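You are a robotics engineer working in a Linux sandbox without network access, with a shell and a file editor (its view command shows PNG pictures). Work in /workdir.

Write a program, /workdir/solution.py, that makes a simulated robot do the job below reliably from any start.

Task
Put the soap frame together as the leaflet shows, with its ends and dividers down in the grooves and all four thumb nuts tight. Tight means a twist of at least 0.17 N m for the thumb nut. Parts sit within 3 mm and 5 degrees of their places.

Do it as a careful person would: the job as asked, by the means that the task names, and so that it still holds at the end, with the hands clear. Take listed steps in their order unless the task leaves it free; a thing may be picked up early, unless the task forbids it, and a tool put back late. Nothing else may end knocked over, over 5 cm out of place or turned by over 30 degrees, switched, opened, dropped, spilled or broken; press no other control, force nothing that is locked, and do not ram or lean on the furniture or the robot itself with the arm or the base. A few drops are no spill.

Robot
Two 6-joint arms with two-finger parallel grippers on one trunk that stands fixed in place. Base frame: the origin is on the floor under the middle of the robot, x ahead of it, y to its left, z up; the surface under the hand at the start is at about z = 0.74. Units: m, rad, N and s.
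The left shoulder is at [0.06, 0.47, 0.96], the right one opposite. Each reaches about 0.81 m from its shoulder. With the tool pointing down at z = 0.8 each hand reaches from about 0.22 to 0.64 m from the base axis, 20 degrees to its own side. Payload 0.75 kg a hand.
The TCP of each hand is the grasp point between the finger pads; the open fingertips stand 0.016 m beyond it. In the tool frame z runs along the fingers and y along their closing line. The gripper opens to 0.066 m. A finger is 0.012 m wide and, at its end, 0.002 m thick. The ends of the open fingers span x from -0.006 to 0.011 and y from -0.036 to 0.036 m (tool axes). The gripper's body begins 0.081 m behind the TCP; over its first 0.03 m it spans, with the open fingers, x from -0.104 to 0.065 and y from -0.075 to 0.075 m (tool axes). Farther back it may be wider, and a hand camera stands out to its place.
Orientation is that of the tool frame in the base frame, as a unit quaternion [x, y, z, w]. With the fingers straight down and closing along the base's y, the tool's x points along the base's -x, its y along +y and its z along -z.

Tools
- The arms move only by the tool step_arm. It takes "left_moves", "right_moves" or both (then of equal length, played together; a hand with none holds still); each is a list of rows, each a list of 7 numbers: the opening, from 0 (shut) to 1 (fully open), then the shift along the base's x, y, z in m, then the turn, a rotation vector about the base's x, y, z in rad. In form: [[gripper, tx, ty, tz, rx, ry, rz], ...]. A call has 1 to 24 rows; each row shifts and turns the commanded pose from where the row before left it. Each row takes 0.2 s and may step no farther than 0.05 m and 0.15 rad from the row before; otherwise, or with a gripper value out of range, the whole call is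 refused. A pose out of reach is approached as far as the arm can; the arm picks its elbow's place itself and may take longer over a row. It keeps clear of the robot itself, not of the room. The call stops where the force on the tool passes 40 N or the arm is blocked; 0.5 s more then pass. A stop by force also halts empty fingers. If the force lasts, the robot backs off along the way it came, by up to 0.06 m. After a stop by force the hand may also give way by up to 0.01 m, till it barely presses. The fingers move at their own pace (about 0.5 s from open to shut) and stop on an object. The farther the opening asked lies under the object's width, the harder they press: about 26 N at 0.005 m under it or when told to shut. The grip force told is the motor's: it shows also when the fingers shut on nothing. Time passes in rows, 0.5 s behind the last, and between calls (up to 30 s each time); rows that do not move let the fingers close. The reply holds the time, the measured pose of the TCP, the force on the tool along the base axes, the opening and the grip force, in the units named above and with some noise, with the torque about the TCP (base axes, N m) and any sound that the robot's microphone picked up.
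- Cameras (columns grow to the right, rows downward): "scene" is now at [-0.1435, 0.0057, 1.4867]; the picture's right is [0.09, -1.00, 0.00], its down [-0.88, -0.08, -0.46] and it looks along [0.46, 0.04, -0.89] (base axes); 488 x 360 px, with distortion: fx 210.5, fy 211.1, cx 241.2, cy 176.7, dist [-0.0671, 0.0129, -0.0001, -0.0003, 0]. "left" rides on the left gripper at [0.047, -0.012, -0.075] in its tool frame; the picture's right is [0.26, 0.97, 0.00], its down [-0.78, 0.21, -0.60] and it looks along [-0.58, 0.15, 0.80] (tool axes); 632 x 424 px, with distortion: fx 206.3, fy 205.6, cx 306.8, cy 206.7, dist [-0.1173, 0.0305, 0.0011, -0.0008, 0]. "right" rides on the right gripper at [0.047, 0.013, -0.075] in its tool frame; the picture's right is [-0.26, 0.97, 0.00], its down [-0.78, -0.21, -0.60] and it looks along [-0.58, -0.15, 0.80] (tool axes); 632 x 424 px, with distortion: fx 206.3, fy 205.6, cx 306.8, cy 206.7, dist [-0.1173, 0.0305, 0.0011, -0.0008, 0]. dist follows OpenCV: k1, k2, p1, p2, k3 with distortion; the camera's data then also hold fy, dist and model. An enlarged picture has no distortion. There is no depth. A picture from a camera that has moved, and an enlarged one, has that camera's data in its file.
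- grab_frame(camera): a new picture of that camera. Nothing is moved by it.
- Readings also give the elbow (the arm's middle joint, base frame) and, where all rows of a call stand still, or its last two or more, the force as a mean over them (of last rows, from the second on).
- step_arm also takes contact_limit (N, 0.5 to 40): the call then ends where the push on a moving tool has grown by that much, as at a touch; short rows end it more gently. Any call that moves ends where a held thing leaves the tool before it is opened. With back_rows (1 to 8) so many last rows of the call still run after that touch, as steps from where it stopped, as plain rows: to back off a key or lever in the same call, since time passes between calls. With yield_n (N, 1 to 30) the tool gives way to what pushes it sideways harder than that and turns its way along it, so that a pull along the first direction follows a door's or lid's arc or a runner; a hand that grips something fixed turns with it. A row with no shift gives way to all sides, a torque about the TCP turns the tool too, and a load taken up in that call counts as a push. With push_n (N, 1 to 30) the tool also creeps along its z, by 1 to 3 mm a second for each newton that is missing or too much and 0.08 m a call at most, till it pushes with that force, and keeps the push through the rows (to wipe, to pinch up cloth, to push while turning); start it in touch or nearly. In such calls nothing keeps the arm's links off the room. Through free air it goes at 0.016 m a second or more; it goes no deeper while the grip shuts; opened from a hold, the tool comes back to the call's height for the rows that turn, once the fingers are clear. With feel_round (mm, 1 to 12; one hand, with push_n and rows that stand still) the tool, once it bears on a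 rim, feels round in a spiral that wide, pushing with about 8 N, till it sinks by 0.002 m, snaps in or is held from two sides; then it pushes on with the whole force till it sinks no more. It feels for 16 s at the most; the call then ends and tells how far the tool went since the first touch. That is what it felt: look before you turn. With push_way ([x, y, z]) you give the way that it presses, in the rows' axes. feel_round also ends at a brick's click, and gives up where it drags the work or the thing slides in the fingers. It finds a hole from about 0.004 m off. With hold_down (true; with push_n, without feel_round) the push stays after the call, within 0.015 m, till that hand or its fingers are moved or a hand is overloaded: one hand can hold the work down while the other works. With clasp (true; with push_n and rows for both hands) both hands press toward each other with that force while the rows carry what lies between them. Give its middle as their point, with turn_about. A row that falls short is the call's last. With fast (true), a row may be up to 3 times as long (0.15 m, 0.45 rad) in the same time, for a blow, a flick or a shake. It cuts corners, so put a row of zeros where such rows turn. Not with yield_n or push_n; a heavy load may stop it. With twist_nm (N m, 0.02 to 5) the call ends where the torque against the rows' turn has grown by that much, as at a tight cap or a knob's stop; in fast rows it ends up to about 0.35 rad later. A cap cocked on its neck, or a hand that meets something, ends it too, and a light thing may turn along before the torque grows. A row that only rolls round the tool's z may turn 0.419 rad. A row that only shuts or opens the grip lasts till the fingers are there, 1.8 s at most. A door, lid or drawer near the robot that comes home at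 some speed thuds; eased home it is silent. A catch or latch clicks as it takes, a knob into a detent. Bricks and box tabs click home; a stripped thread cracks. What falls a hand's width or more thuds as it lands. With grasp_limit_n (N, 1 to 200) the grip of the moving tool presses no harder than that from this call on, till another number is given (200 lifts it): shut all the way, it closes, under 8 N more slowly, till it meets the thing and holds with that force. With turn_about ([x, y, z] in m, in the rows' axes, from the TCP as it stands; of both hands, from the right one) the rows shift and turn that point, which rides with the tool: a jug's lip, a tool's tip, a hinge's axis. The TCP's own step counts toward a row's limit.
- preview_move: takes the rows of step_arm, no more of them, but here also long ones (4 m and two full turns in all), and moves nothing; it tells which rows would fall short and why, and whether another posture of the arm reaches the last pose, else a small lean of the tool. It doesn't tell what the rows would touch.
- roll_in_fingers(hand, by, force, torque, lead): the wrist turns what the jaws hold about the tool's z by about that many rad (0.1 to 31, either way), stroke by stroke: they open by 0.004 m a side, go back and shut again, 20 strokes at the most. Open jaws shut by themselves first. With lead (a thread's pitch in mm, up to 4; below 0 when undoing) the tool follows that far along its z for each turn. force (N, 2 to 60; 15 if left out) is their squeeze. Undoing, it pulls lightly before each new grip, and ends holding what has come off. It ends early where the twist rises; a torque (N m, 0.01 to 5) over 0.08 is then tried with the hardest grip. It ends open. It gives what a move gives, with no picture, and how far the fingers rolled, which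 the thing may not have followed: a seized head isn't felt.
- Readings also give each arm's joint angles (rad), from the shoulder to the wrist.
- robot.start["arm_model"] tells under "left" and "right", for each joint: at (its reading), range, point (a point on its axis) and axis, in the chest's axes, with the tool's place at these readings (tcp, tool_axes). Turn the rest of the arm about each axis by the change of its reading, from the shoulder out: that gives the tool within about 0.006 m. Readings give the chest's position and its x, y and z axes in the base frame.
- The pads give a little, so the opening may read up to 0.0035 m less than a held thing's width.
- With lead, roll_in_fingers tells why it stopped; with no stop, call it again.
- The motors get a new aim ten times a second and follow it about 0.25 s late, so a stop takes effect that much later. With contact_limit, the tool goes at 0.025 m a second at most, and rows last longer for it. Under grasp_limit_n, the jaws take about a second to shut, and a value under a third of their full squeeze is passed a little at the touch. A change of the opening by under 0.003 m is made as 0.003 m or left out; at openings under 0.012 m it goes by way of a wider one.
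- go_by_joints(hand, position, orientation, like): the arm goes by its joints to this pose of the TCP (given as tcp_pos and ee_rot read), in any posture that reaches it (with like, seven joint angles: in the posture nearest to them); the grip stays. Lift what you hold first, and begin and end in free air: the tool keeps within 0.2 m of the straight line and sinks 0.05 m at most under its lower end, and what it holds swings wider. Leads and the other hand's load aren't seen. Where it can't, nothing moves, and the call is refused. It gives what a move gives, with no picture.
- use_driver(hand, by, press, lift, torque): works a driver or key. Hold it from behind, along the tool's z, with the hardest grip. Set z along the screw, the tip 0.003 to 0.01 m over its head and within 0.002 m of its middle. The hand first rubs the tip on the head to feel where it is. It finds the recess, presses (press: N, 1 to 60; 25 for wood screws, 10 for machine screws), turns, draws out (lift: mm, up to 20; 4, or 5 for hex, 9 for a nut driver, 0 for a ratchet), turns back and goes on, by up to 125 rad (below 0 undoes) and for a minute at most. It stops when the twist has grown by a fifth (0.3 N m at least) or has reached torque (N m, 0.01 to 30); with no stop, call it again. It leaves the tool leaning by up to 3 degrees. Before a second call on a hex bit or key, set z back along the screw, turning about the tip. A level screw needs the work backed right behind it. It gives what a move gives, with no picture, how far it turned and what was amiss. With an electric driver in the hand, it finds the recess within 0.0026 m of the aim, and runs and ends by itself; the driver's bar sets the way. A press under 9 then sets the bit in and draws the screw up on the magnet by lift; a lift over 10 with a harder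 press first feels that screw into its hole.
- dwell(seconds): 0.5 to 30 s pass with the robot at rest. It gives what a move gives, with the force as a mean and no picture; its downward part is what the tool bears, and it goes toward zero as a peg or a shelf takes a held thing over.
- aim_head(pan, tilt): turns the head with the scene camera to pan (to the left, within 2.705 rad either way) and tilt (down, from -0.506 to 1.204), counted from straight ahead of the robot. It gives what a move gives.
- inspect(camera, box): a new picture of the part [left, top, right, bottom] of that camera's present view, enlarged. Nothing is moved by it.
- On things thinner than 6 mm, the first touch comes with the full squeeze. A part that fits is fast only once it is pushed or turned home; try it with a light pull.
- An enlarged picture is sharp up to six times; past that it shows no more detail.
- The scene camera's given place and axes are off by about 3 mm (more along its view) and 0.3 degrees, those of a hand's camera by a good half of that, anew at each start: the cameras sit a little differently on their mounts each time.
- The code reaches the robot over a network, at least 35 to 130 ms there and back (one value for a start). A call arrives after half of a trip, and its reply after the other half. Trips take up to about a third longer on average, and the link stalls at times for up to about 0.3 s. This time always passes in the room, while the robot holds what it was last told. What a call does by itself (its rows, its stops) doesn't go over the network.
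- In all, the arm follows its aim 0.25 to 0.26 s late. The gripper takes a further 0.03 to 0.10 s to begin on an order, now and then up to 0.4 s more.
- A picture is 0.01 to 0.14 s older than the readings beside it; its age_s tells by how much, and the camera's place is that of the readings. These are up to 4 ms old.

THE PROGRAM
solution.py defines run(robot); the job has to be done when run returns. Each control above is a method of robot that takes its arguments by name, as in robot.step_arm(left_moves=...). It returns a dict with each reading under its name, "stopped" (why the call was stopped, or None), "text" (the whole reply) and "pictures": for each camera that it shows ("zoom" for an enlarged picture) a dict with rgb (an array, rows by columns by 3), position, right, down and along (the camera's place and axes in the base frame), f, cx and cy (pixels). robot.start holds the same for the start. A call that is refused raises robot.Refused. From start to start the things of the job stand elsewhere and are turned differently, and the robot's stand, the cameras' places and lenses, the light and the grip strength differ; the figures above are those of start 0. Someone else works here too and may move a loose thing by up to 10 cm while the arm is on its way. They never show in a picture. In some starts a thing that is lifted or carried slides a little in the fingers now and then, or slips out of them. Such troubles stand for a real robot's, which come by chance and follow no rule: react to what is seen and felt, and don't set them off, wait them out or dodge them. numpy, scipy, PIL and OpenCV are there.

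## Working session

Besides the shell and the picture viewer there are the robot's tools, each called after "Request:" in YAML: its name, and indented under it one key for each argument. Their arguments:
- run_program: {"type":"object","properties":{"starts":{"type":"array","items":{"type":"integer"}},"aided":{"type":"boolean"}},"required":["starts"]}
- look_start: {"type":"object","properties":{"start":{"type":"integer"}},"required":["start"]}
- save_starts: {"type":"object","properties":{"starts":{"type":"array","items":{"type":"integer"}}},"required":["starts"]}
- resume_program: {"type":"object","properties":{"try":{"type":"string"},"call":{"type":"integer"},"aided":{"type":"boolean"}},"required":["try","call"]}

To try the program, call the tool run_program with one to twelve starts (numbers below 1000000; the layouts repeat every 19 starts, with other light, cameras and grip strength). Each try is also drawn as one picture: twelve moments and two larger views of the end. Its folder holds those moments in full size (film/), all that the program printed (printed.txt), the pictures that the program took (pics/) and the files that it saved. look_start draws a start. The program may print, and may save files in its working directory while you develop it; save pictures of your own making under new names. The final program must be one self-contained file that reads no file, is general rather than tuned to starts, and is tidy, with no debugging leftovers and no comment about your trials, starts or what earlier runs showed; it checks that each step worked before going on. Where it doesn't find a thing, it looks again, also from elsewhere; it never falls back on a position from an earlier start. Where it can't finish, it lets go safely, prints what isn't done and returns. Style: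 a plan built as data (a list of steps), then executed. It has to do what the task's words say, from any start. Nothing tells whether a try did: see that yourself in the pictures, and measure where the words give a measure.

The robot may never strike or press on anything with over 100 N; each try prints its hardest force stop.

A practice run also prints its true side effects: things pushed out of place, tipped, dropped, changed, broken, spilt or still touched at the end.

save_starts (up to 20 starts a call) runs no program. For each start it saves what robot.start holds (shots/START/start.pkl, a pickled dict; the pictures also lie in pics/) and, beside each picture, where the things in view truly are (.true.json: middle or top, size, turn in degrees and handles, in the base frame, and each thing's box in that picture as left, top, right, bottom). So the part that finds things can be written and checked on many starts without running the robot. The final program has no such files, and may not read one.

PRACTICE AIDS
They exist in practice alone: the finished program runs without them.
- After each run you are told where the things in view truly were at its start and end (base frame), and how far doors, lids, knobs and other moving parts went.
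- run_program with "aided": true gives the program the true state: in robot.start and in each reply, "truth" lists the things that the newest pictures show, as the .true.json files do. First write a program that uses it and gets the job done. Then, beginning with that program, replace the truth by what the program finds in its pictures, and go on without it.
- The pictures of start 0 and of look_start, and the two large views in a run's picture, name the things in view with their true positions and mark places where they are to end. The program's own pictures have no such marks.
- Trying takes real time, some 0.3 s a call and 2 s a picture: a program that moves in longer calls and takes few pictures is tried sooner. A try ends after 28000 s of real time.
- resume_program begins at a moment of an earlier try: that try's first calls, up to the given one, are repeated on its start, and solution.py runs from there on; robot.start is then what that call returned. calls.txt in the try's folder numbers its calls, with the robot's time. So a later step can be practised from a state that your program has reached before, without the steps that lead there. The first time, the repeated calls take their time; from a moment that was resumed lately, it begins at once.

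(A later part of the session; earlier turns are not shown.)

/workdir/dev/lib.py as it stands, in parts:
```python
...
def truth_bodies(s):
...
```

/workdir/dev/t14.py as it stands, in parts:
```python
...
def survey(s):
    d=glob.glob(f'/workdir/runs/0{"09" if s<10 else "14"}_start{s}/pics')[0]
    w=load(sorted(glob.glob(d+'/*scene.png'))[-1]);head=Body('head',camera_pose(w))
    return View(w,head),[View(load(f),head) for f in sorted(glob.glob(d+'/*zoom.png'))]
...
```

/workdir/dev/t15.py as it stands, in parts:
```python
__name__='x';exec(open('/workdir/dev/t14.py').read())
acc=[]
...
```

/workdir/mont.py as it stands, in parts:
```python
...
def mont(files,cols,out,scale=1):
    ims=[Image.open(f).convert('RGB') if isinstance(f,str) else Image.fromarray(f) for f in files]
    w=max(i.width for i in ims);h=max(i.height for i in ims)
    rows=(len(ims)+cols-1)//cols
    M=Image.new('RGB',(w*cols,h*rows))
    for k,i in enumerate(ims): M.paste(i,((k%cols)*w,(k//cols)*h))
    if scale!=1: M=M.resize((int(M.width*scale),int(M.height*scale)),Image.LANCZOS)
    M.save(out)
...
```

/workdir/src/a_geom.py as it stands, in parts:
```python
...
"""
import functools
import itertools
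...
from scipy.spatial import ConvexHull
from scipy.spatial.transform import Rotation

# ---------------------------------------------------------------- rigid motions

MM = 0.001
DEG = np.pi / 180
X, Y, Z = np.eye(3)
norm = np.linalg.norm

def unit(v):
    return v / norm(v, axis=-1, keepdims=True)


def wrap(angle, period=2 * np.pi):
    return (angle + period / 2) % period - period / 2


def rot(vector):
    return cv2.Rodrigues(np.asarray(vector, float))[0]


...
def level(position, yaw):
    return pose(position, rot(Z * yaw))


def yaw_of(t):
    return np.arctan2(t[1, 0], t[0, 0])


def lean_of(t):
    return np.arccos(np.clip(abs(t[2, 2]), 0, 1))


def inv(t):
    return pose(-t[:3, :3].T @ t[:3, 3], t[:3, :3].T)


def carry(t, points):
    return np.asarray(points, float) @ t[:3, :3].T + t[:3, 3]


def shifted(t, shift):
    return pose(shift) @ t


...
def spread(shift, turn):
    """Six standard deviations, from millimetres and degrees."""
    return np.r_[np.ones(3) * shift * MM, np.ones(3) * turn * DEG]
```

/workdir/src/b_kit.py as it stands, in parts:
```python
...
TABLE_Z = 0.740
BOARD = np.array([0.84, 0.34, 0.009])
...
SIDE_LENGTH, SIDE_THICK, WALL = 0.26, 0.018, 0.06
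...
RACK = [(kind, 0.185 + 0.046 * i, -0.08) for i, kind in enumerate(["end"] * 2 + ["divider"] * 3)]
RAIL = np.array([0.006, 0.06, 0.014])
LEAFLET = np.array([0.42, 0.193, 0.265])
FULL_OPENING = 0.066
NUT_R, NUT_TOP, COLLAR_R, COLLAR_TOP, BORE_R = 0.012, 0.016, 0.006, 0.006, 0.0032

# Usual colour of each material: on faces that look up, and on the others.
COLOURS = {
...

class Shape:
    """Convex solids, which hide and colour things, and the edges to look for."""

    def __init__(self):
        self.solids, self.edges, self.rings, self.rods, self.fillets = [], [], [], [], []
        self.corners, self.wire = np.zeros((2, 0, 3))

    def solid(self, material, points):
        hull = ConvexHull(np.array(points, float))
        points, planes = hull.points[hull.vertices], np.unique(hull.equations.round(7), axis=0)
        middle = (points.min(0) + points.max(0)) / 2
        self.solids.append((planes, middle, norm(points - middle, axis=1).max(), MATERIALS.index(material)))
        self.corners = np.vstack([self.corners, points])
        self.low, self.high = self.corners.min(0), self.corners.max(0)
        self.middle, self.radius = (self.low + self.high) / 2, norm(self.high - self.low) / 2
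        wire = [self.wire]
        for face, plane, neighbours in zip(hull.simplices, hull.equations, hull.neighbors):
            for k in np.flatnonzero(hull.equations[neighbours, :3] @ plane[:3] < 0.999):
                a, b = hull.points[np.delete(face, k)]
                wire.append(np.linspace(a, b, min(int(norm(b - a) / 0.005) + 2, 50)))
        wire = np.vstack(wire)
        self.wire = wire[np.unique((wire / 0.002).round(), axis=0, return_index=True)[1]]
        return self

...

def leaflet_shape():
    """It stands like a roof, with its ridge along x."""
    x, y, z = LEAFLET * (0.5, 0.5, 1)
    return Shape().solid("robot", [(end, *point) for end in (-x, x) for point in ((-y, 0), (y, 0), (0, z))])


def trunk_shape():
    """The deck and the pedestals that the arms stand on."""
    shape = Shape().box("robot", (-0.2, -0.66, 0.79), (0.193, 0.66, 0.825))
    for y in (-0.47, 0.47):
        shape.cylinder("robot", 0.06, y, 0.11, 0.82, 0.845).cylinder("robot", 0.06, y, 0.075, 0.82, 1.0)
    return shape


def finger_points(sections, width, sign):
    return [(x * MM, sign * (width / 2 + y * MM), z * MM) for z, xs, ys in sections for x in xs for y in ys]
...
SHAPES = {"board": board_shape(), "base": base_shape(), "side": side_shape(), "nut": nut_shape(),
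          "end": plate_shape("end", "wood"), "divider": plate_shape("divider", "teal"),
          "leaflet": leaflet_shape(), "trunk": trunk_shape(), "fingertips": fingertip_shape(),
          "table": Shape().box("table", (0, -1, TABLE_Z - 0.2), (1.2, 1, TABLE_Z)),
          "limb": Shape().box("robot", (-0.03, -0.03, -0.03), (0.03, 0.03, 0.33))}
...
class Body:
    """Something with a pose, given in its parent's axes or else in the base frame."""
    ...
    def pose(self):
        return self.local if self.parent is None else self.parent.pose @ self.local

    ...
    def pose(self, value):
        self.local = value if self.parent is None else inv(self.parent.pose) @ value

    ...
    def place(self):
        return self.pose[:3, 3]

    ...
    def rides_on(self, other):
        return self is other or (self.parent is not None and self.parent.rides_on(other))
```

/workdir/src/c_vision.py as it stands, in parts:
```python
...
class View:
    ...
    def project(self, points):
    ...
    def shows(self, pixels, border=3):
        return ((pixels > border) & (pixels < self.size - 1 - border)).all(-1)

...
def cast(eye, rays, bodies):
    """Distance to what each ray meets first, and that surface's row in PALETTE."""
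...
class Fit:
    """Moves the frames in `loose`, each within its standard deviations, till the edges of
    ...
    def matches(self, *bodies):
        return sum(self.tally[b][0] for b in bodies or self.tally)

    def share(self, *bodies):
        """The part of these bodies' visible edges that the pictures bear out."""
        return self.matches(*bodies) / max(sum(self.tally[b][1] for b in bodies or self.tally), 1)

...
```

```bash
cd /workdir && python3 - <<'EOF'
import re
s=open('src/b_kit.py').read()
a=s.index('# Usual colour of each'); b=s.index('class Shape')
s=s[:a]+'''# Each material's kind of tint, and its usual colour on faces that look up and on the others.
ANY, DARK, LIGHT, WOOD, TEAL, BRASS = range(6)
COLOURS = {
    "table": (LIGHT, (185, 188, 185), (185, 188, 185)),
    "board": (DARK, (92, 106, 104), (75, 65, 48)),
    "white": (LIGHT, (215, 215, 210), (120, 121, 115)),
    "wood": (WOOD, (208, 168, 115), (120, 92, 52)),
    "rail": (WOOD, (130, 105, 72), (70, 56, 36)),
    "teal": (TEAL, (58, 170, 162), (22, 85, 78)),
    "brass": (BRASS, (200, 170, 70), (105, 85, 28)),
    "steel": (ANY, (170, 170, 168), (135, 135, 132)),
    "hole": (ANY, (50, 35, 18), (50, 35, 18)),
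    "paper": (ANY, (200, 200, 198), (200, 200, 198)),
    "ink": (ANY, (110, 110, 108), (110, 110, 108)),
    "finger": (ANY, (35, 35, 35), (35, 35, 35)),
    "robot": (ANY, (35, 35, 35), (35, 35, 35)),
}
MATERIALS = list(COLOURS)
TINTS = np.array([tint for tint, *_ in COLOURS.values()])
PALETTE = np.array([colours for _, *colours in COLOURS.values()], float).reshape(-1, 3)


'''+s[b:]
s=s.replace('''LEAFLET = np.array([0.42, 0.193, 0.265])
''','''LEAFLET, LEAFLET_SLOPE = np.array([0.42, 0.193, 0.265]), 60 * DEG
''')
a=s.index('def leaflet_shape'); b=s.index('def trunk_shape')
s=s[:a]+'''def leaflet_shape():
    """It stands like a roof with its ridge along x; the face toward -y is ruled into panels."""
    x, y, z = LEAFLET * (0.5, 0.5, 1)
    gable = (-y, 0), (y, 0), (z / np.tan(LEAFLET_SLOPE) - y, z)
    shape = Shape().solid("paper", [(end, *point) for end in (-x, x) for point in gable])
    face = pose((0, -y, 0), rot(X * LEAFLET_SLOPE))
    columns, rows = np.linspace(-0.201, 0.201, 5), np.linspace(0.011, 0.275, 3)
    lines = [((u, rows[0], 0), (u, rows[-1], 0), X) for u in columns]
    for a, b, across in np.array(lines + [((columns[0], v, 0), (columns[-1], v, 0), Y) for v in rows]):
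        borders = [carry(face, (a + side * across, b + side * across)) for side in (-2 * MM, 2 * MM)]
        shape.solid("ink", np.vstack([np.vstack(borders) + lift * Z for lift in (0, MM / 2)])).edges += borders
    return shape


'''+s[b:]
s=s.replace('''        self.corners = np.vstack([self.corners, points])
''','''        if len(self.solids) == 1:
            cloud = middle + (Halton(3, seed=0).random(100) - 0.5) * np.ptp(points, axis=0)
            self.bulk, self.tint = cloud[(cloud @ planes[:, :3].T + planes[:, 3]).max(1) < 0], COLOURS[material][0]
        self.corners = np.vstack([self.corners, points])
''')
s=s.replace('"""Convex solids, which hide and colour things, and the edges to look for."""','"""Convex solids, the main one first, which hide and colour things, and the edges to look for."""')
open('src/b_kit.py','w').write(s)
s=open('src/a_geom.py').read()
s=s.replace('''from scipy.spatial.transform import Rotation
''','''from scipy.spatial.transform import Rotation
from scipy.stats.qmc import Halton
''')
s=s.rstrip()+'''


def sliding(at, shift, turn):
    """The spread of a thing at this pose that can only slide and turn on a level surface."""
    return (spread([shift, shift, 0], [0, 0, turn]).reshape(2, 3) @ at[:3, :3] ** 2).ravel()


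def turned(t, vector, about):
    """The pose turned about a point; vector and point are in the base frame."""
    return pose(about, rot(vector)) @ shifted(t, -np.asarray(about, float))


'''
open('src/a_geom.py','w').write(s)
EOF
cat > src/d_find.py <<'EOF'
# ---------------------------------------------------------------- searching pictures for parts

# The ways in which each kind of thing can rest, as turns about its x axis.
LAYS = {"board": (0,), "base": (0,), "side": (0, 90, -90), "end": (0, 90), "divider": (0, 90),
        "nut": (0, 45, 90, 180)}


class Sighting:
    """A view sorted into tints, beside the tints that the known things would show in it."""

    STRIDE = 2

    def __init__(self, view, known):
        self.view = view
        grid = np.stack(np.meshgrid(*(np.arange(0, n, self.STRIDE) for n in view.size)), -1)
        self.rays, self.size = view.rays(grid), grid.shape[:2]
        self.depth, self.due = np.full(self.size, 9.0), np.full(self.size, ANY)
        self.add(known)
        light = np.log(cv2.GaussianBlur(view.rgb, (3, 3), 0.7)[::self.STRIDE, ::self.STRIDE] + 5)
        chroma = -np.diff(light, axis=2)
        plain = np.isin(self.due, (DARK, LIGHT)) & (norm(chroma, axis=2) < 0.3)
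        plain[0, 0] = True
        red, yellow = np.moveaxis(chroma - np.median(chroma[plain], axis=0), 2, 0)
        grey = np.where(light[..., 1] > np.percentile(light[plain, 1], (8, 97)).mean(), LIGHT, DARK)
        tests = [yellow > 0.5 + 0.3 * red, (yellow > 0.17) & (red > 0.1), red < -0.25]
        self.seen = np.select(tests, [BRASS, WOOD, TEAL], grey)

    def add(self, bodies):
        depth, label = (a.reshape(self.size) for a in cast(self.view.camera.place, self.rays, bodies))
        self.due = np.where(depth < self.depth, TINTS[label // 2], self.due)
        self.depth = np.minimum(depth, self.depth)

    def explained(self, tint):
        return cv2.dilate(np.isin(self.due, (ANY, tint)).astype(np.uint8), np.ones((3, 3))) > 0

    def strays(self, tint):
        """Rays to the pixels of this tint that nothing known explains, and the points behind them."""
        chosen = ((self.seen == tint) & ~self.explained(tint)).ravel()
        return self.rays[chosen], (self.view.camera.place + self.rays * self.depth.reshape(-1, 1))[chosen]

    def evidence(self, points, tint):
        """For each point: 1 if it shows the tint, -1 if it shows bare ground; and if it is in view."""
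        pixels = self.view.project(points)
        cells = (np.clip(pixels, 0, self.view.size - self.STRIDE) / self.STRIDE).round().astype(int)
        at = cells[..., 1], cells[..., 0]
        worth = np.where(self.seen == tint, ~self.explained(tint), np.where(self.seen <= LIGHT, -1.0, -0.3))
        in_view = self.view.shows(pixels, 0) & (norm(points - self.view.camera.place, axis=-1) < self.depth[at] + 0.015)
        return worth[at] * in_view, in_view


def agreement(sightings, shape, poses):
    """For each pose, the area over which the pictures show the shape's tint, less the rest of it."""
    poses = np.reshape(poses, (-1, 4, 4))
    points = shape.bulk @ poses[:, :3, :3].transpose(0, 2, 1) + poses[:, None, :3, 3]
    worth, in_view = np.sum([s.evidence(points, shape.tint) for s in sightings], axis=0)
    sight = np.einsum("ni,nij->nj", unit(poses[:, :3, 3] - sightings[0].view.camera.place), poses[:, :3, :3])
    faces = 1 / np.ptp(shape.bulk, axis=0)
    return (worth / np.maximum(in_view, 1)).mean(1) * (abs(sight) @ faces) / faces.max()


def guesses(sightings, kind, near, askew=False, climbers=60):
    """A few unlike poses, best first, in which such a thing would explain stray colour.  It is
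    sought before the points for which `near` holds, resting flat unless it may lie `askew`."""
    shape, rng = SHAPES[kind], np.random.default_rng(0)
    rays, behind = map(np.vstack, zip(*(s.strays(shape.tint) for s in sightings)))
    seeds = np.flatnonzero(near(behind))
    if not len(seeds):
        return []
    centred = pose(-shape.bulk.mean(0))
    pool = []
    for seed in rng.choice(seeds, 10 * climbers):
        lay = rng.uniform(-180, 180) if askew else rng.choice(LAYS[kind])
        rotation = rot(Z * rng.uniform(-np.pi, np.pi)) @ rot(X * lay * DEG) @ rot(Y * askew * rng.uniform(0, np.pi))
        bulk = carry(centred, shape.bulk) @ rotation.T
        point = rng.choice(bulk)
        height = point[2] - bulk[:, 2].min() + askew * rng.uniform(0, WALL)
        pool.append(pose(behind[seed] + rays[seed] * height / rays[seed, 2] - point, rotation))
    pool = np.array(pool)
    pool = pool[np.argsort(-agreement(sightings, shape, pool @ centred))[:climbers]]
    for size in 0.5 * 0.75 ** np.arange(11):
        trials = np.repeat(pool, 10, axis=0)
        steps = size * rng.normal(size=(len(trials), 6)) * (1, 1, askew, askew, askew, 1)
        steps[::10] = 0
        trials[:, :3, 3] += steps[:, :3] * shape.radius / 2
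        trials[:, :3, :3] = Rotation.from_rotvec(steps[:, 3:]).as_matrix() @ trials[:, :3, :3]
        scores = agreement(sightings, shape, trials @ centred).reshape(-1, 10)
        pool = trials.reshape(-1, 10, 4, 4)[np.arange(len(pool)), scores.argmax(1)]
    chosen = []
    for at in pool[np.argsort(-scores.max(1))][:(scores.max(1) > 0.6 * abs(scores.max())).sum()]:
        if all(norm(at[:3, 3] - c[:3, 3]) > 0.2 * shape.radius or abs(abs(at) - abs(c)).max() > 0.2 for c in chosen):
            chosen.append(at)
    return [at @ centred for at in chosen[:5]]


def height_over(shape, at, bodies):
    """How far the shape at this pose could sink before it lies on one of the bodies."""
    points = carry(at, shape.wire)
    eye = at[:3, 3] + 4 * Z
    return (cast(eye, unit(points - eye), bodies)[0] - norm(points - eye, axis=1)).min()


EOF
cat > src/g_scene.py <<'EOF'
# ---------------------------------------------------------------- what is where

class Scene:
    """The things on the table, as far as they have been found."""

    def __init__(self, robot_bodies):
        self.fixed = [Body("table"), Body("trunk"), *robot_bodies]
        self.board, self.leaflet, self.base = Body("board"), Body("leaflet"), Body("base")
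        self.plates = [Body(kind) for kind, *_ in RACK]
        self.parts = [Body("side"), Body("side"), *self.plates, *(Body("nut") for _ in range(4))]
        self.lost = {self.board, self.leaflet, self.base, *self.parts}

    def things(self, *but):
        """What has been found of the kit, without `but` and what rides on it."""
        return [b for b in (self.board, self.base, *self.parts) if not any(map(b.rides_on, (*self.lost, *but)))]

    def scenery(self, *but):
        return self.things(*but) + [b for b in (self.leaflet, *self.fixed) if b not in (*self.lost, *but)]

    def near_board(self, points):
        if self.board in self.lost:
            return norm(points[:, :2], axis=1) < 0.8
        return (abs(carry(inv(self.board.pose), points)) < BOARD / 2 + 0.16).all(1)

    def judge(self, body, at, loose, sightings):
        """Fits the body from this pose on; gives how well the pictures then bear it out, and its pose."""
        body.pose = at
        views = [s.view for s in sightings if s.view.shows(s.view.project(carry(at, body.shape.bulk))).any()]
        fit = Fit(views, [body], self.scenery(body) + [body], {body: loose})
        colour = agreement(sightings, body.shape, body.pose)[0]
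        self.dev = (fit.share(), fit.matches(), colour)  # DEV
        return colour * fit.share() ** 2 * (fit.share() > 0.55 and fit.matches() > 12), body.pose

    def find(self, body, sightings, askew=False):
        ground = [b for b in self.scenery(body) if b.kind in ("table", "board", "base")]
        eye, trials = sightings[0].view.camera.place, [(0, None)]
        for guess in guesses(sightings, body.kind, self.near_board, askew):
            for at in (guess, guess @ level((0, 0, 0), np.pi))[:1 + (body.kind in ("side", "board"))]:
                doubt = 2 + 30 * body.shape.radius, 1 + 0.3 / body.shape.radius
                if askew:
                    trials.append(self.judge(body, at, spread(*doubt), sightings))
                    continue
                sight = at[:3, 3] - eye
                at = shifted(at, -sight / sight[2] * height_over(body.shape, at, ground))
                merit, at = self.judge(body, at, sliding(at, *doubt), sightings)
                trials.append((merit * (1.15 if at[2, 2] > 0.99 else 1), at))
        merit, at = max(trials, key=lambda trial: trial[0])
        self.merit = merit  # DEV
        if merit > 0.04:
            body.pose = at
            self.mark_found(body, sightings)

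    def mark_found(self, body, sightings):
        self.lost.discard(body)
        for sighting in sightings:
            sighting.add([b for b in self.scenery() if b.rides_on(body)])

    def find_leaflet(self, views):
        """It stands somewhere behind the board and faces it."""
        trials = []
        for along, behind in itertools.product(np.arange(-0.24, 0.25, 0.04), (0.3, 0.34)):
            self.leaflet.pose = self.board.pose @ pose((along, behind, -BOARD[2]))
            fit = Fit(views, [self.leaflet], self.scenery() + [self.leaflet], {self.leaflet: spread([16, 16, 0], [0, 0, 6])})
            trials.append((fit.share() * fit.matches(), fit.share(), self.leaflet.pose))
        _, share, self.leaflet.pose = max(trials, key=lambda trial: trial[0])
        self.merit = share  # DEV


EOF
cat > dev/t16.py <<'EOF'
__name__='x';exec(open('/workdir/dev/t14.py').read())
LF={3:(0.744,0.125,-84),4:(0.765,0.202,-85),5:(0.732,0.162,-95),7:(0.726,0.102,-90),10:(0.709,0.085,-86),16:(0.763,0.161,-97),0:(0.758,0.142,-100)}
for s in (map(int,sys.argv[1:]) if sys.argv[1:] else range(19)):
    w,V=survey(s);T=truth_bodies(s);t0=time.time()
    sc=Scene([]);M={}
    sc.find(sc.board,[Sighting(w,sc.scenery())]);M[sc.board]=sc.merit
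    Fit(V,[sc.board],sc.scenery(),{sc.board:sliding(sc.board.pose,6,1),w.camera:spread(4,.3)})
    sc.find_leaflet([w]);lm=sc.merit;sc.lost.discard(sc.leaflet)
    S=[Sighting(v,sc.scenery()) for v in V]
    for p,(k,x,y) in zip(sc.plates,RACK):
        at=sc.board.pose@level((x,y,0),np.pi/2)
        M[p],_=sc.judge(p,at,sliding(at,2,1),S)
        if M[p]>0.04: sc.mark_found(p,S)
    for b in (sc.base,*sc.parts):
        if b in sc.lost: sc.find(b,S);M[b]=sc.merit
    lo={b:sliding(b.pose,5,2) for b in sc.things()};lo[w.camera]=spread(4,.3)
    f=Fit(V,sc.things(),sc.scenery(),lo,wide=False)
    o=[]
    for b in (sc.board,sc.base,*sc.parts):
        if b in sc.lost: o.append(f'{b.kind}:LOST');continue
        t=min((t for t in T if t.kind==b.kind),key=lambda t:norm(t.place-b.place))
        d=norm((carry(t.pose,t.shape.middle)-carry(b.pose,b.shape.middle)-([t for t in T if t.kind=='board'][0].place-sc.board.place)*(b.kind!='board'))[:2])/MM
        a=wrap(yaw_of(t.pose)-yaw_of(b.pose),2*np.pi if b.kind in('side','board') else np.pi)/DEG*(b.kind!='nut')
        tl=np.arccos(np.clip(b.pose[2,2],-1,1))/DEG
        o.append(f"{b.kind[:2]}{M[b]*100:.0f}"+(f"[!{d:.0f}mm {a:.0f} t{tl:.0f}]" if d>(12 if b.kind=='board' else 5) or abs(a)>2 or tl>3 else ''))
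    print(s,' '.join(o),'lf%.2f'%lm,(np.r_[sc.leaflet.place[:2]*1000,yaw_of(sc.leaflet.pose)/DEG]-np.array(LF.get(s,(0,0,0)))*(1000,1000,1)).round(),'%.0fs'%(time.time()-t0),flush=True)
EOF
python3 dev/t16.py
```

```text
0 board:LOST base:LOST si67[!749mm 0 t0] si52[!749mm -0 t0] en15[!825mm -53 t0] en23[!751mm -0 t0] di21[!751mm 0 t0] di15[!751mm 0 t0] di5[!751mm -0 t0] nu115[!750mm -0 t0] nu116[!750mm -0 t0] nu113[!749mm 0 t0] nu89[!750mm 0 t0] lf0.00 [-179.  562.  -60.] 7s
1 board:LOST base:LOST si68[!917mm -0 t0] si9[!915mm -180 t0] en31[!916mm 0 t0] en24[!916mm -1 t0] di23[!916mm 0 t0] di21[!916mm 0 t0] di20[!916mm 0 t0] nu108[!916mm -0 t0] nu93[!917mm -0 t0] nu107[!917mm -0 t0] nu33[!920mm 0 t46] lf0.00 [ 444. -522.    8.] 7s
2 board:LOST base:LOST si60[!1011mm 0 t0] si51[!1011mm -0 t0] end:LOST end:LOST di23[!1009mm 0 t0] di21[!1009mm 0 t0] di22[!1008mm 0 t0] nu121[!1015mm 0 t0] nu116[!1009mm 0 t0] nu104[!1010mm 0 t0] nu106[!1010mm 0 t0] lf0.00 [ 836. -412.  -44.] 7s
3 bo9[!44mm -1 t0] ba80[!46mm -1 t0] si77[!46mm 0 t0] si24[!46mm 0 t0] en14[!45mm -0 t0] en12[!45mm -1 t0] di15[!45mm -0 t0] di21[!45mm -0 t0] di11[!45mm -0 t0] nu123[!46mm -0 t0] nu122[!46mm -0 t0] nu93[!46mm -0 t0] nu45[!48mm 0 t46] lf0.48 [13. 45. -7.] 7s
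4 bo31 ba90 si92 si92 en12 en13 di18 di25 di28 nu119 nu125 nu120 nu118 lf0.52 [-31. -66.  -4.] 6s
5 board:LOST base:LOST si75[!1026mm 0 t0] si63[!1026mm 0 t0] en31[!1026mm 0 t0] en29[!1025mm -0 t0] di27[!1025mm 0 t0] di26[!1026mm 0 t0] di22[!1026mm 0 t0] nu111[!1025mm -0 t0] nu114[!1026mm 0 t0] nu103[!1026mm 0 t0] nu33[!1032mm 0 t45] lf0.00 [ -440. -1199.   156.] 8s
6 board:LOST base:LOST si56[!830mm 0 t0] side:LOST en27[!828mm 0 t0] en12[!878mm -65 t90] di25[!828mm 1 t0] di21[!828mm 1 t0] di15[!828mm 1 t0] nu115[!829mm -0 t0] nu124[!833mm 0 t0] nu104[!829mm 0 t0] nu99[!828mm -0 t0] lf0.00 [  783. -1004.   162.] 7s
7 bo27 ba79 si67 si51 en8 en9 di7 di17 di26 nu126 nu123 nu117 nu36[!4mm -0 t45] lf0.62 [-37. -64.  -2.] 6s
8 board:LOST base:LOST si91[!930mm 0 t0] si67[!931mm -0 t0] en19[!1042mm -66 t90] en21[!929mm -0 t0] di23[!929mm 0 t0] di22[!929mm 0 t0] di18[!929mm 0 t0] nu61[!928mm -0 t180] nu101[!929mm 0 t0] nu94[!929mm -0 t0] nu25[!923mm 0 t90] lf0.00 [  97. -709.   44.] 7s
9 board:LOST base:LOST si36[!1013mm 1 t0] si45[!1012mm 1 t0] en27[!1011mm -0 t0] en23[!1011mm -1 t0] di23[!1011mm 0 t0] di21[!1011mm -0 t0] di21[!1010mm -0 t0] nu112[!1011mm 0 t0] nu111[!1011mm 0 t0] nu104[!1012mm 0 t0] nu33[!1013mm 0 t45] lf0.00 [ 809. -448.  -38.] 7s
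10 board:LOST base:LOST si48[!932mm -1 t0] si37[!934mm 0 t0] en14[!963mm -65 t90] en15[!929mm -1 t0] di22[!928mm -0 t0] di21[!927mm -0 t0] di14[!929mm -0 t0] nu104[!930mm -0 t0] nu111[!929mm 0 t0] nu100[!931mm 0 t0] nu92[!930mm 0 t0] lf0.00 [-497. -616.  109.] 7s
11 board:LOST base:LOST side:LOST side:LOST end:LOST end:LOST di26[!898mm -0 t0] di23[!899mm -0 t0] di21[!899mm -0 t0] nu126[!899mm 0 t0] nu114[!905mm 0 t0] nu103[!901mm 0 t0] nu97[!900mm 0 t0] lf0.50 [  649. -1128.   176.] 7s
12 board:LOST base:LOST si72[!981mm 0 t0] si61[!980mm -0 t0] en14[!1122mm -65 t90] en11[!978mm 0 t0] di24[!978mm 0 t0] di18[!978mm 0 t0] di12[!979mm 0 t0] nu106[!979mm -0 t0] nu101[!979mm -0 t0] nu87[!979mm 0 t0] nu102[!981mm 0 t0] lf0.00 [ 197. -616.   34.] 7s
13 board:LOST base:LOST si55[!953mm 0 t0] si25[!951mm 0 t0] en32[!947mm -1 t0] en14[!1131mm -61 t90] di25[!946mm -0 t0] di21[!946mm -0 t0] di22[!947mm -0 t0] nu124[!946mm -0 t0] nu118[!946mm 0 t0] nu114[!949mm 0 t0] nu114[!949mm 0 t0] lf0.00 [ 253. -617.   19.] 7s
14 board:LOST base:LOST si58[!966mm -0 t0] si48[!966mm 0 t0] en13[!1142mm -56 t90] en30[!964mm 0 t0] di29[!964mm 1 t0] di24[!964mm 0 t0] di20[!964mm 0 t0] nu118[!965mm 0 t0] nu115[!964mm 0 t0] nu121[!964mm 0 t0] nu116[!969mm 0 t0] lf0.00 [ 238. -707.   22.] 8s
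15 board:LOST base:LOST si64[!795mm -0 t0] si33[!794mm 1 t0] en22[!794mm -0 t0] en26[!794mm -0 t0] di25[!794mm 1 t0] di22[!794mm 1 t0] di17[!794mm 1 t0] nu120[!795mm -0 t0] nu117[!795mm -0 t0] nu117[!794mm -0 t0] nu112[!795mm 0 t0] lf0.00 [  720. -1034.   141.] 8s
16 board:LOST base:LOST si58[!990mm 0 t0] si58[!991mm -0 t0] end:LOST end:LOST di18[!988mm 1 t0] di16[!988mm 1 t0] di4[!988mm 1 t0] nu117[!990mm -0 t0] nu116[!989mm 0 t0] nu103[!989mm -0 t0] nu64[!989mm 0 t0] lf0.25 [ -269. -1037.   235.] 7s
17 bo20 ba85 side:LOST side:LOST en15 en15 di11 di17 di23 nu130 nu124 nu126 nu118 lf0.62 [814. 224. -89.] 5s
18 board:LOST base:LOST si83[!905mm -0 t0] si71[!905mm 1 t0] en28[!904mm -0 t0] en29[!904mm -0 t0] di26[!904mm 0 t0] di24[!904mm -0 t0] di20[!904mm 0 t0] nu110[!904mm 0 t0] nu108[!904mm -0 t0] nu100[!904mm -0 t0] nu95[!904mm 0 t0] lf0.00 [ 397. -510.   -4.] 7s
```

```bash
cd /workdir && cat > dev/t17.py <<'EOF'
__name__='x';exec(open('/workdir/dev/t14.py').read())
C=np.array([(0,0,0),(70,70,70),(230,230,230),(200,120,60),(0,200,200),(255,255,0)],'u1')
ims=[]
for s in (0,1,2,5):
    w,V=survey(s);sc=Scene([]);S=Sighting(w,sc.scenery())
    im=cv2.resize(np.where((S.due==ANY)[...,None],C[S.seen]//2+np.uint8([0,0,60]),C[S.seen]),None,fx=2,fy=2,interpolation=0)
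    for g in guesses([S],'board',sc.near_board):
        cv2.polylines(im,[cv2.convexHull(w.project(carry(g,sc.board.shape.corners)).astype('i4'))],True,(255,0,0))
        for at in (g,g@level((0,0,0),np.pi)):
            sc.judge(sc.board,at,sliding(at,16,1.7),[S]);print(s,at[:3,3],round(yaw_of(at)/DEG),np.array(sc.dev))
    ims.append(im)
mont(ims,4,'pics/m1.png',0.8)
EOF
python3 dev/t17.py
```

```text
0 [ 0.84 -0.72  0.75] 157 [ 0.17 11.    0.44]
0 [ 0.84 -0.72  0.75] -23 [ 0.34 21.    0.42]
0 [0.29 0.63 0.75] 111 [ 0.2  11.    0.34]
0 [0.29 0.63 0.75] -69 [0.11 7.   0.29]
0 [0.34 0.65 0.75] 99 [ 0.25 13.    0.32]
0 [0.34 0.65 0.75] -81 [ 0.2  12.    0.28]
0 [0.29 0.88 0.75] 8 [0.15 7.   0.32]
0 [0.29 0.88 0.75] -172 [0.17 8.   0.27]
0 [0.26 0.9  0.75] 20 [0.07 3.   0.25]
0 [0.26 0.9  0.75] -160 [0.08 4.   0.23]
1 [ 0.81 -0.73  0.75] -14 [0.12 6.   0.33]
1 [ 0.81 -0.73  0.75] 166 [0.14 8.   0.28]
1 [ 0.87 -0.71  0.75] -26 [ 0.45 20.    0.31]
1 [ 0.87 -0.71  0.75] 154 [ 0.38 23.    0.31]
1 [ 0.73 -0.67  0.75] -10 [0.13 7.   0.26]
1 [ 0.73 -0.67  0.75] 170 [0.13 9.   0.25]
1 [ 0.64 -0.71  0.75] -178 [ 0.24 16.    0.21]
1 [ 0.64 -0.71  0.75] 2 [ 0.27 15.    0.23]
1 [ 0.72 -0.78  0.75] -172 [0.03 1.   0.27]
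1 [ 0.72 -0.78  0.75] 8 [0.02 1.   0.24]
2 [ 0.85 -0.71  0.75] 156 [ 0.3  21.    0.43]
2 [ 0.85 -0.71  0.75] -24 [ 0.34 22.    0.43]
2 [ 0.8  -0.78  0.75] 136 [0.04 2.   0.39]
2 [ 0.8  -0.78  0.75] -44 [0.06 3.   0.36]
5 [ 0.84 -0.81  0.75] 156 [0.13 7.   0.36]
5 [ 0.84 -0.81  0.75] -24 [ 0.2  11.    0.35]
5 [ 0.74 -0.81  0.75] -5 [0.06 3.   0.31]
5 [ 0.74 -0.81  0.75] 175 [0.03 2.   0.27]
5 [ 0.6  -0.88  0.75] 22 [0.07 3.   0.25]
5 [ 0.6  -0.88  0.75] -158 [0.08 2.   0.24]
5 [ 0.67 -0.97  0.75] -118 [0.31 8.   0.24]
5 [ 0.67 -0.97  0.75] 62 [0.15 8.   0.22]
```

View /workdir/pics/m1.png

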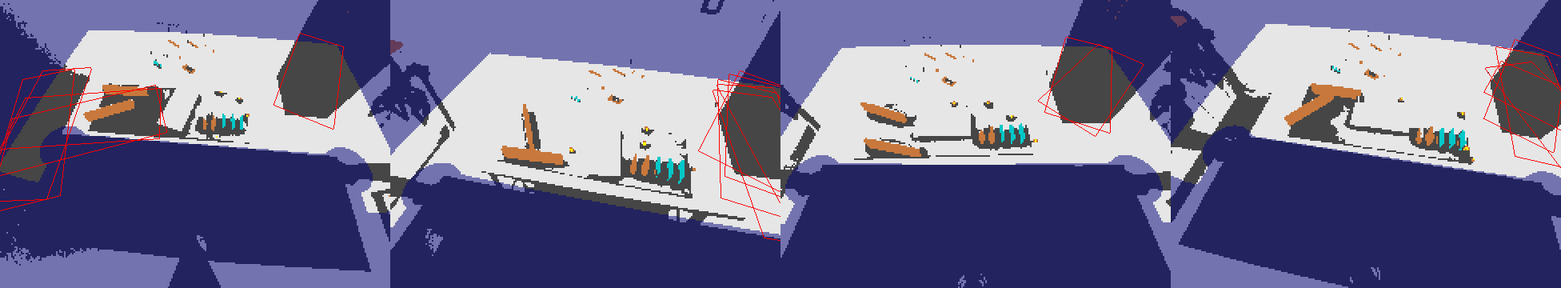

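```bash
cd /workdir && python3 - <<'EOF'
s=open('src/d_find.py').read()
s=s.replace("np.percentile(light[plain, 1], (8, 97)).mean()","np.percentile(light[plain, 1], 88) - 0.33")
s=s.replace('''red < -0.25]
        self.seen = np.select(tests, [BRASS, WOOD, TEAL], grey)''','''red < -0.25, red > 0.1]
        self.seen = np.select(tests, [BRASS, WOOD, TEAL, ANY], grey)''')
s=s.replace("np.where(self.seen <= LIGHT, -1.0, -0.3)","np.where(np.isin(self.seen, (DARK, LIGHT)), -1.0, -0.3)")
open('src/d_find.py','w').write(s)
s=open('src/b_kit.py').read()
s=s.replace("(0, -1, TABLE_Z - 0.2), (1.2, 1, TABLE_Z)","(0, -0.7, TABLE_Z - 0.2), (1.0, 0.9, TABLE_Z)")
open('src/b_kit.py','w').write(s)
EOF
python3 dev/t16.py
```

```text
0 bo36 ba85 si89 si89 en14 en15 di5[!9mm 0 t0] di11 di24 nu122 nu128 nu112 nu112 lf0.67 [ 6. -1. 10.] 7s
1 bo30 ba85 si82 si14[!15mm -180 t0] en14 en14 di23 di26 di28 nu128 nu118 nu100 nu31[!3mm 0 t46] lf0.52 [782.  98. -82.] 6s
2 bo30 ba77 si67 si65 en16 en15 di18 di23 di28 nu124 nu118 nu114 nu111 lf0.47 [724. 122. -94.] 6s
3 bo29 ba78 si87 si25 en11 en13 di10 di15 di20 nu120 nu119 nu92 nu44[!1mm 0 t45] lf0.56 [79. 22. -2.] 6s
4 bo16[!4mm 180 t0] ba87 si62[!14mm -0 t0] si56[!13mm 0 t0] en23 en22 di24 di22 di21 nu124 nu127 nu121 nu119 lf0.50 [-679.  199.  168.] 9s
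5 bo37 ba80 si83 si84 en14 en17 di28 di31 di33 nu133 nu120 nu104 nu35[!3mm 0 t46] lf0.79 [ 73. -95.  -1.] 6s
6 bo35 ba68 si86 si26 en15 en15 di14 di22 di26 nu132 nu131 nu124 nu115 lf0.50 [750.  77. -97.] 6s
7 bo27 ba77 si68 si51 en8 en9 di7 di17 di26 nu126 nu123 nu117 nu37[!4mm -0 t45] lf0.62 [-36. -63.  -3.] 6s
8 bo17 ba88 si91 si73 en13 en14 di16 di23 di27 nu66[!2mm 0 t45] nu120 nu111 nu41[!6mm 0 t180] lf0.57 [721.  95. -86.] 6s
9 bo35 ba69 si76 si52 en16 en14 di20 di25 di28 nu127 nu127 nu118 nu35[!2mm 0 t90] lf0.65 [716. -57. -93.] 6s
10 board:LOST base:LOST si37[!411mm 0 t0] si25[!410mm -1 t0] en14[!731mm -65 t90] en15[!407mm -1 t0] di21[!406mm -1 t0] di21[!406mm -0 t0] di14[!407mm -0 t0] nu108[!409mm 0 t0] nu110[!408mm 0 t0] nu100[!409mm 0 t0] nu92[!406mm 0 t0] lf0.25 [-390.  131.  102.] 8s
11 bo31[!10mm -180 t0] ba82 si42[!13mm 0 t0] si35[!12mm 0 t0] en29 en25 di27 di25 di21 nu132 nu132 nu116 nu127 lf0.27 [137.  88.  95.] 9s
12 bo29 ba58 si85 si82 en11 en11 di11 di16 di21 nu122 nu106 nu114 nu97 lf0.67 [809. 162. -90.] 5s
13 bo35 ba87 si71 si44 en6 en13 di20 di25 di30 nu125 nu122 nu122 nu120 lf0.60 [733.  65. -88.] 6s
14 bo36 ba83 si75 si59 en15 en16 di26 di31 di33 nu130 nu123 nu128 nu111 lf1.00 [784.  98. -90.] 7s
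15 bo30 ba76 si85 si16[!1mm -179 t0] en13 en13 di24 di28 di31 nu132 nu125 nu78[!4mm -0 t180] nu125 lf0.67 [708. 213. -91.] 6s
16 bo42 ba79 si77 si71 en13 en14 divider:LOST di13 di22 nu121 nu118 nu120 nu80 lf1.00 [-22.  -2.   8.] 6s
17 bo29 ba83 side:LOST side:LOST en15 en15 di11 di17 di23 nu130 nu124 nu126 nu118 lf0.62 [814. 224. -89.] 5s
18 bo33 ba83 si95 si80 en15 en15 di26 di29 di34 nu125 nu120 nu129 nu126 lf0.59 [730. -38. -93.] 6s
```

```bash
cd /workdir && cat > dev/t17.py <<'EOF'
__name__='x';exec(open('/workdir/dev/t14.py').read())
C=np.array([(0,0,0),(70,70,70),(230,230,230),(200,120,60),(0,200,200),(255,255,0)],'u1')
ims=[]
for s,kind,k in ((17,'side',3),(1,'side',3),(16,'divider',2),(8,'nut',4)):
    w,V=survey(s);sc=Scene([]);T=truth_bodies(s)
    Fit(V,T,T+sc.fixed,{w.camera:spread(4,.4)})
    sc.board.pose=[t for t in T if t.kind=='board'][0].pose;sc.lost.discard(sc.board)
    SS=[Sighting(v,sc.scenery()) for v in V];S=SS[k]
    im=cv2.resize(np.where((S.due==ANY)[...,None],C[S.seen]//2+np.uint8([0,0,60]),C[S.seen]),None,fx=2,fy=2,interpolation=0)
    b=Body(kind)
    for g in guesses(SS,kind,sc.near_board):
        cv2.polylines(im,[cv2.convexHull(V[k].project(carry(g,b.shape.corners)).astype('i4'))],True,(255,0,0))
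        for at in (g,g@level((0,0,0),np.pi))[:1+(kind=='side')]:
            sc.judge(b,at,sliding(at,6,3),SS);print(s,at[:3,3],round(yaw_of(at)/DEG),round(lean_of(at)/DEG),np.array(sc.dev))
    for t in T:
        if t.kind==kind: sc.judge(b,t.pose,sliding(t.pose,2,1),SS);print(' true',t.place,np.array(sc.dev))
    ims+=[V[k].rgb.astype('u1'),im]
mont(ims,4,'pics/m1.png',0.9)
EOF
python3 dev/t17.py
```

```text
17 [0.43 0.49 0.75] -86 90 [ 0.4  85.    0.82]
17 [0.43 0.49 0.75] 94 90 [  0.3  112.     0.77]
17 [0.5  0.53 0.75] 96 90 [ 0.42 90.    0.77]
17 [0.5  0.53 0.75] -84 90 [  0.28 106.     0.76]
17 [0.47 0.5  0.74] -74 0 [ 0.32 55.    0.73]
17 [0.47 0.5  0.74] 106 0 [ 0.24 44.    0.7 ]
17 [0.58 0.51 0.76] -108 90 [ 0.19 52.    0.66]
17 [0.58 0.51 0.76] 72 90 [ 0.31 51.    0.53]
17 [0.51 0.5  0.76] 68 90 [ 0.2  65.    0.62]
17 [0.51 0.5  0.76] -112 90 [ 0.31 59.    0.68]
 true [0.44 0.5  0.75] [  0.95 293.     0.72]
 true [0.53 0.49 0.75] [  0.91 154.     0.61]
1 [0.36 0.35 0.75] -86 90 [  0.37 116.     0.79]
1 [0.36 0.35 0.75] 94 90 [  0.2  123.     0.69]
1 [0.41 0.32 0.76] -87 90 [  0.21 159.     0.8 ]
1 [0.41 0.32 0.76] 93 90 [  0.28 130.     0.59]
1 [0.36 0.33 0.75] 95 0 [  0.77 378.     0.7 ]
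1 [0.36 0.33 0.75] -85 0 [  0.99 472.     0.72]
1 [0.35 0.39 0.76] 92 90 [  0.15 101.     0.34]
1 [0.35 0.39 0.76] -88 90 [  0.23 103.     0.42]
1 [0.37 0.31 0.75] 94 0 [  0.54 266.     0.57]
1 [0.37 0.31 0.75] -86 0 [  0.62 295.     0.59]
 true [0.37 0.33 0.75] [  0.99 471.     0.72]
 true [0.53 0.42 0.75] [  0.96 319.     0.23]
16 [ 0.38 -0.19  0.75] 2 0 [ 0.99 90.    0.22]
16 [ 0.37 -0.19  0.76] 1 0 [ 0.98 92.    0.22]
16 [ 0.36 -0.19  0.75] 179 0 [ 1.   90.    0.23]
16 [ 0.36 -0.18  0.76] -2 0 [ 0.83 92.    0.22]
16 [ 0.39 -0.19  0.75] 1 0 [ 0.99 90.    0.22]
 true [ 0.37 -0.09  0.75] [  0.98 144.     0.04]
 true [ 0.37 -0.14  0.75] [ 1.   91.    0.14]
 true [ 0.37 -0.19  0.75] [ 1.   91.    0.22]
8 [ 0.4  -0.06  0.76] -62 0 [  0.75 125.     1.14]
8 [ 0.4  -0.06  0.74] -132 0 [  0.98 145.     1.11]
8 [ 0.5  -0.14  0.76] -58 0 [ 0.71 32.    1.13]
8 [ 0.49 -0.2   0.76] -56 0 [ 0.75 42.    1.06]
8 [ 0.4  -0.06  0.75] -61 45 [  0.71 105.     1.11]
 true [ 0.39 -0.06  0.75] [  0.97 147.     1.1 ]
 true [ 0.49 -0.13  0.75] [ 0.95 37.    1.02]
 true [0.53 0.16 0.75] [ 0.87 33.    0.31]
 true [ 0.49 -0.2   0.75] [ 0.96 48.    0.95]
```

View /workdir/pics/m1.png

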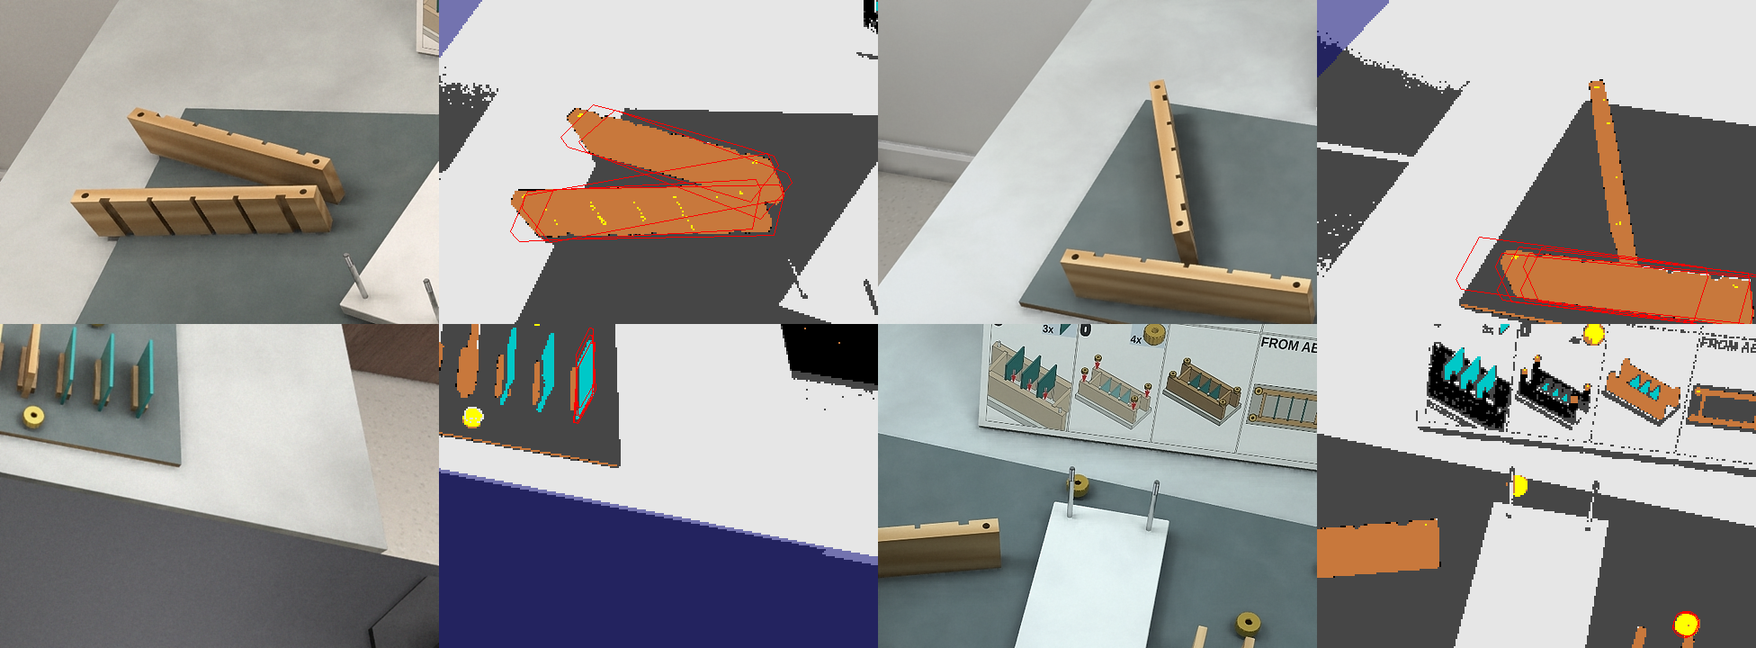

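```bash
cd /workdir && python3 - <<'EOF'
s=open('src/d_find.py').read()
s=s.replace('''# The ways in which each kind of thing can rest, as turns about its x axis.
LAYS = {"board": (0,), "base": (0,), "side": (0, 90, -90), "end": (0, 90), "divider": (0, 90),
        "nut": (0, 45, 90, 180)}
''','''# The ways in which each kind of thing can rest, in degrees about its x axis; None is askew.
LAYS = {"board": (0,), "base": (0,), "side": (0, 90, -90, None), "end": (0, 90, None),
        "divider": (0, 90, None), "nut": (0, 45, 90, 180, None)}
rng = np.random.default_rng(0)
''')
s=s.replace('''def guesses(sightings, kind, near, askew=False, climbers=60):
    """A few unlike poses, best first, in which such a thing would explain stray colour.  It is
    sought before the points for which `near` holds, resting flat unless it may lie `askew`."""
    shape, rng = SHAPES[kind], np.random.default_rng(0)
''','''def guesses(sightings, shape, lay, near, climbers=50):
    """A few unlike poses, best first, in which the shape would explain stray colour that is
    seen before the points for which `near` holds."""
    askew = lay is None
''')
s=s.replace('''        lay = rng.uniform(-180, 180) if askew else rng.choice(LAYS[kind])
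        rotation = rot(Z * rng.uniform(-np.pi, np.pi)) @ rot(X * lay * DEG) @ rot(Y * askew * rng.uniform(0, np.pi))
''','''        a, b, c = rng.uniform(-np.pi, np.pi, 3)
        rotation = rot(Z * a) @ (rot(X * b) @ rot(Y * c) if askew else rot(X * lay * DEG))
''')
open('src/d_find.py','w').write(s)
EOF
cat > src/g_scene.py <<'EOF'
# ---------------------------------------------------------------- what is where

Verdict = collections.namedtuple("Verdict", "merit share pose")


class Scene:
    """The things on the table, as far as they have been found."""

    def __init__(self, robot_bodies):
        self.fixed = [Body("table"), Body("trunk"), *robot_bodies]
        self.board, self.leaflet, self.base = Body("board"), Body("leaflet"), Body("base")
        plates = [Body(kind, level((x, y, 0), np.pi / 2), self.board) for kind, x, y in RACK]
        self.parts = [Body("side"), Body("side"), *plates, *(Body("nut") for _ in range(4))]
        self.lost = {self.board, self.leaflet, self.base, *self.parts}

    def things(self, *but):
        """What has been found of the kit, without `but` and what rides on it."""
        return [b for b in (self.board, self.base, *self.parts) if not any(map(b.rides_on, (*self.lost, *but)))]

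    def scenery(self, *but):
        return self.things(*but) + [b for b in (self.leaflet, *self.fixed) if b not in (*self.lost, *but)]

    def with_riders(self, body):
        return [body] + [b for b in self.parts if b.parent is body and b not in self.lost]

    def near_board(self, points):
        if self.board in self.lost:
            return norm(points[:, :2], axis=1) < 0.8
        return (abs(carry(inv(self.board.pose), points)) < BOARD / 2 + 0.2).all(1)

    def judge(self, body, at, loose, sightings):
        """Fits the body from this pose on, and tells how well the pictures then bear it out."""
        body.pose, group = at, self.with_riders(body)
        views = [s.view for s in sightings if s.view.shows(s.view.project(carry(at, body.shape.bulk))).any()]
        fit = Fit(views, group, self.scenery(body) + group, {body: loose})
        if 0.4 < fit.share() < 0.9:
            fit = Fit(views, group, self.scenery(body) + group, {body: loose})
        colour = agreement(sightings, body.shape, body.pose)[0]
        share = fit.share() * (fit.matches() > 12 and colour > 0)
        return Verdict(abs(colour) ** 0.5 * share ** 3, share, body.pose)

    def find(self, body, sightings):
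        """Searches the pictures for a lost thing, in one way of resting after the other."""
        ground = [b for b in self.scenery(body) if b.kind in ("table", "board", "base")]
        eye, best = sightings[0].view.camera.place, Verdict(0.05, 0, None)
        doubt = 3 + 30 * body.shape.radius, 1 + 0.3 / body.shape.radius
        for lay in 2 * LAYS[body.kind]:
            for guess in guesses(sightings, body.shape, lay, self.near_board):
                for at in (guess, guess @ HALF_TURN)[:1 + (body.kind in ("side", "board"))]:
                    if lay is not None:
                        sight = at[:3, 3] - eye
                        at = shifted(at, -sight / sight[2] * height_over(body.shape, at, ground))
                    verdict = self.judge(body, at, spread(*doubt) if lay is None else sliding(at, *doubt), sightings)
                    if verdict.merit > best.merit * (1 if lay == 0 else 1.2):
                        best = verdict
            if best.share > 0.85:
                break
        self.dev = best  # DEV
        if best.share > 0.6:
            body.pose = best.pose
            self.mark_found(body, sightings)

    def mark_found(self, body, sightings):
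        self.lost.discard(body)
        for sighting in sightings:
            sighting.add(self.with_riders(body))

    def find_leaflet(self, views):
        """It stands somewhere behind the board and faces it."""
        best, loose = Verdict(0, 0, None), {self.leaflet: spread([16, 16, 0], [0, 0, 6])}
        for along, behind in itertools.product(np.arange(-0.24, 0.25, 0.04), (0.3, 0.34)):
            self.leaflet.pose = self.board.pose @ pose((along, behind, -BOARD[2]))
            fit = Fit(views, [self.leaflet], self.scenery() + [self.leaflet], loose)
            if fit.share() * fit.matches() > best.merit:
                best = Verdict(fit.share() * fit.matches(), fit.share(), self.leaflet.pose)
        self.dev = best  # DEV
        if best.share > 0.4:
            self.leaflet.pose = best.pose
            self.lost.discard(self.leaflet)


EOF
sed -i 's/^import functools/import collections\nimport functools/' src/a_geom.py
sed -i 's/^norm = np.linalg.norm/HALF_TURN = np.diag([-1.0, -1.0, 1.0, 1.0])\nnorm = np.linalg.norm/' src/a_geom.py
python3 - <<'EOF'
s=open('/workdir/dev/t16.py').read()
s=s.replace("sc.find(sc.board,[Sighting(w,sc.scenery())]);M[sc.board]=sc.merit","sc.find(sc.board,[Sighting(v,sc.scenery()) for v in V]);M[sc.board]=sc.dev.share")
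s=s.replace("sc.find_leaflet([w]);lm=sc.merit;sc.lost.discard(sc.leaflet)","sc.find_leaflet(V[4:5]);lm=sc.dev.share")
s=s.replace("M[p],_=sc.judge(p,at,sliding(at,2,1),S)","M[p]=sc.judge(p,at,sliding(at,2,1),S).share").replace("M[p]>0.04","M[p]>0.7").replace("M[b]=sc.merit","M[b]=sc.dev.share")
open('/workdir/dev/t16.py','w').write(s)
EOF
python3 dev/t16.py
```

```text
Traceback (most recent call last):
  File "/workdir/dev/t16.py", line 10, in <module>
    for p,(k,x,y) in zip(sc.plates,RACK):
                         ^^^^^^^^^
AttributeError: 'Scene' object has no attribute 'plates'
```

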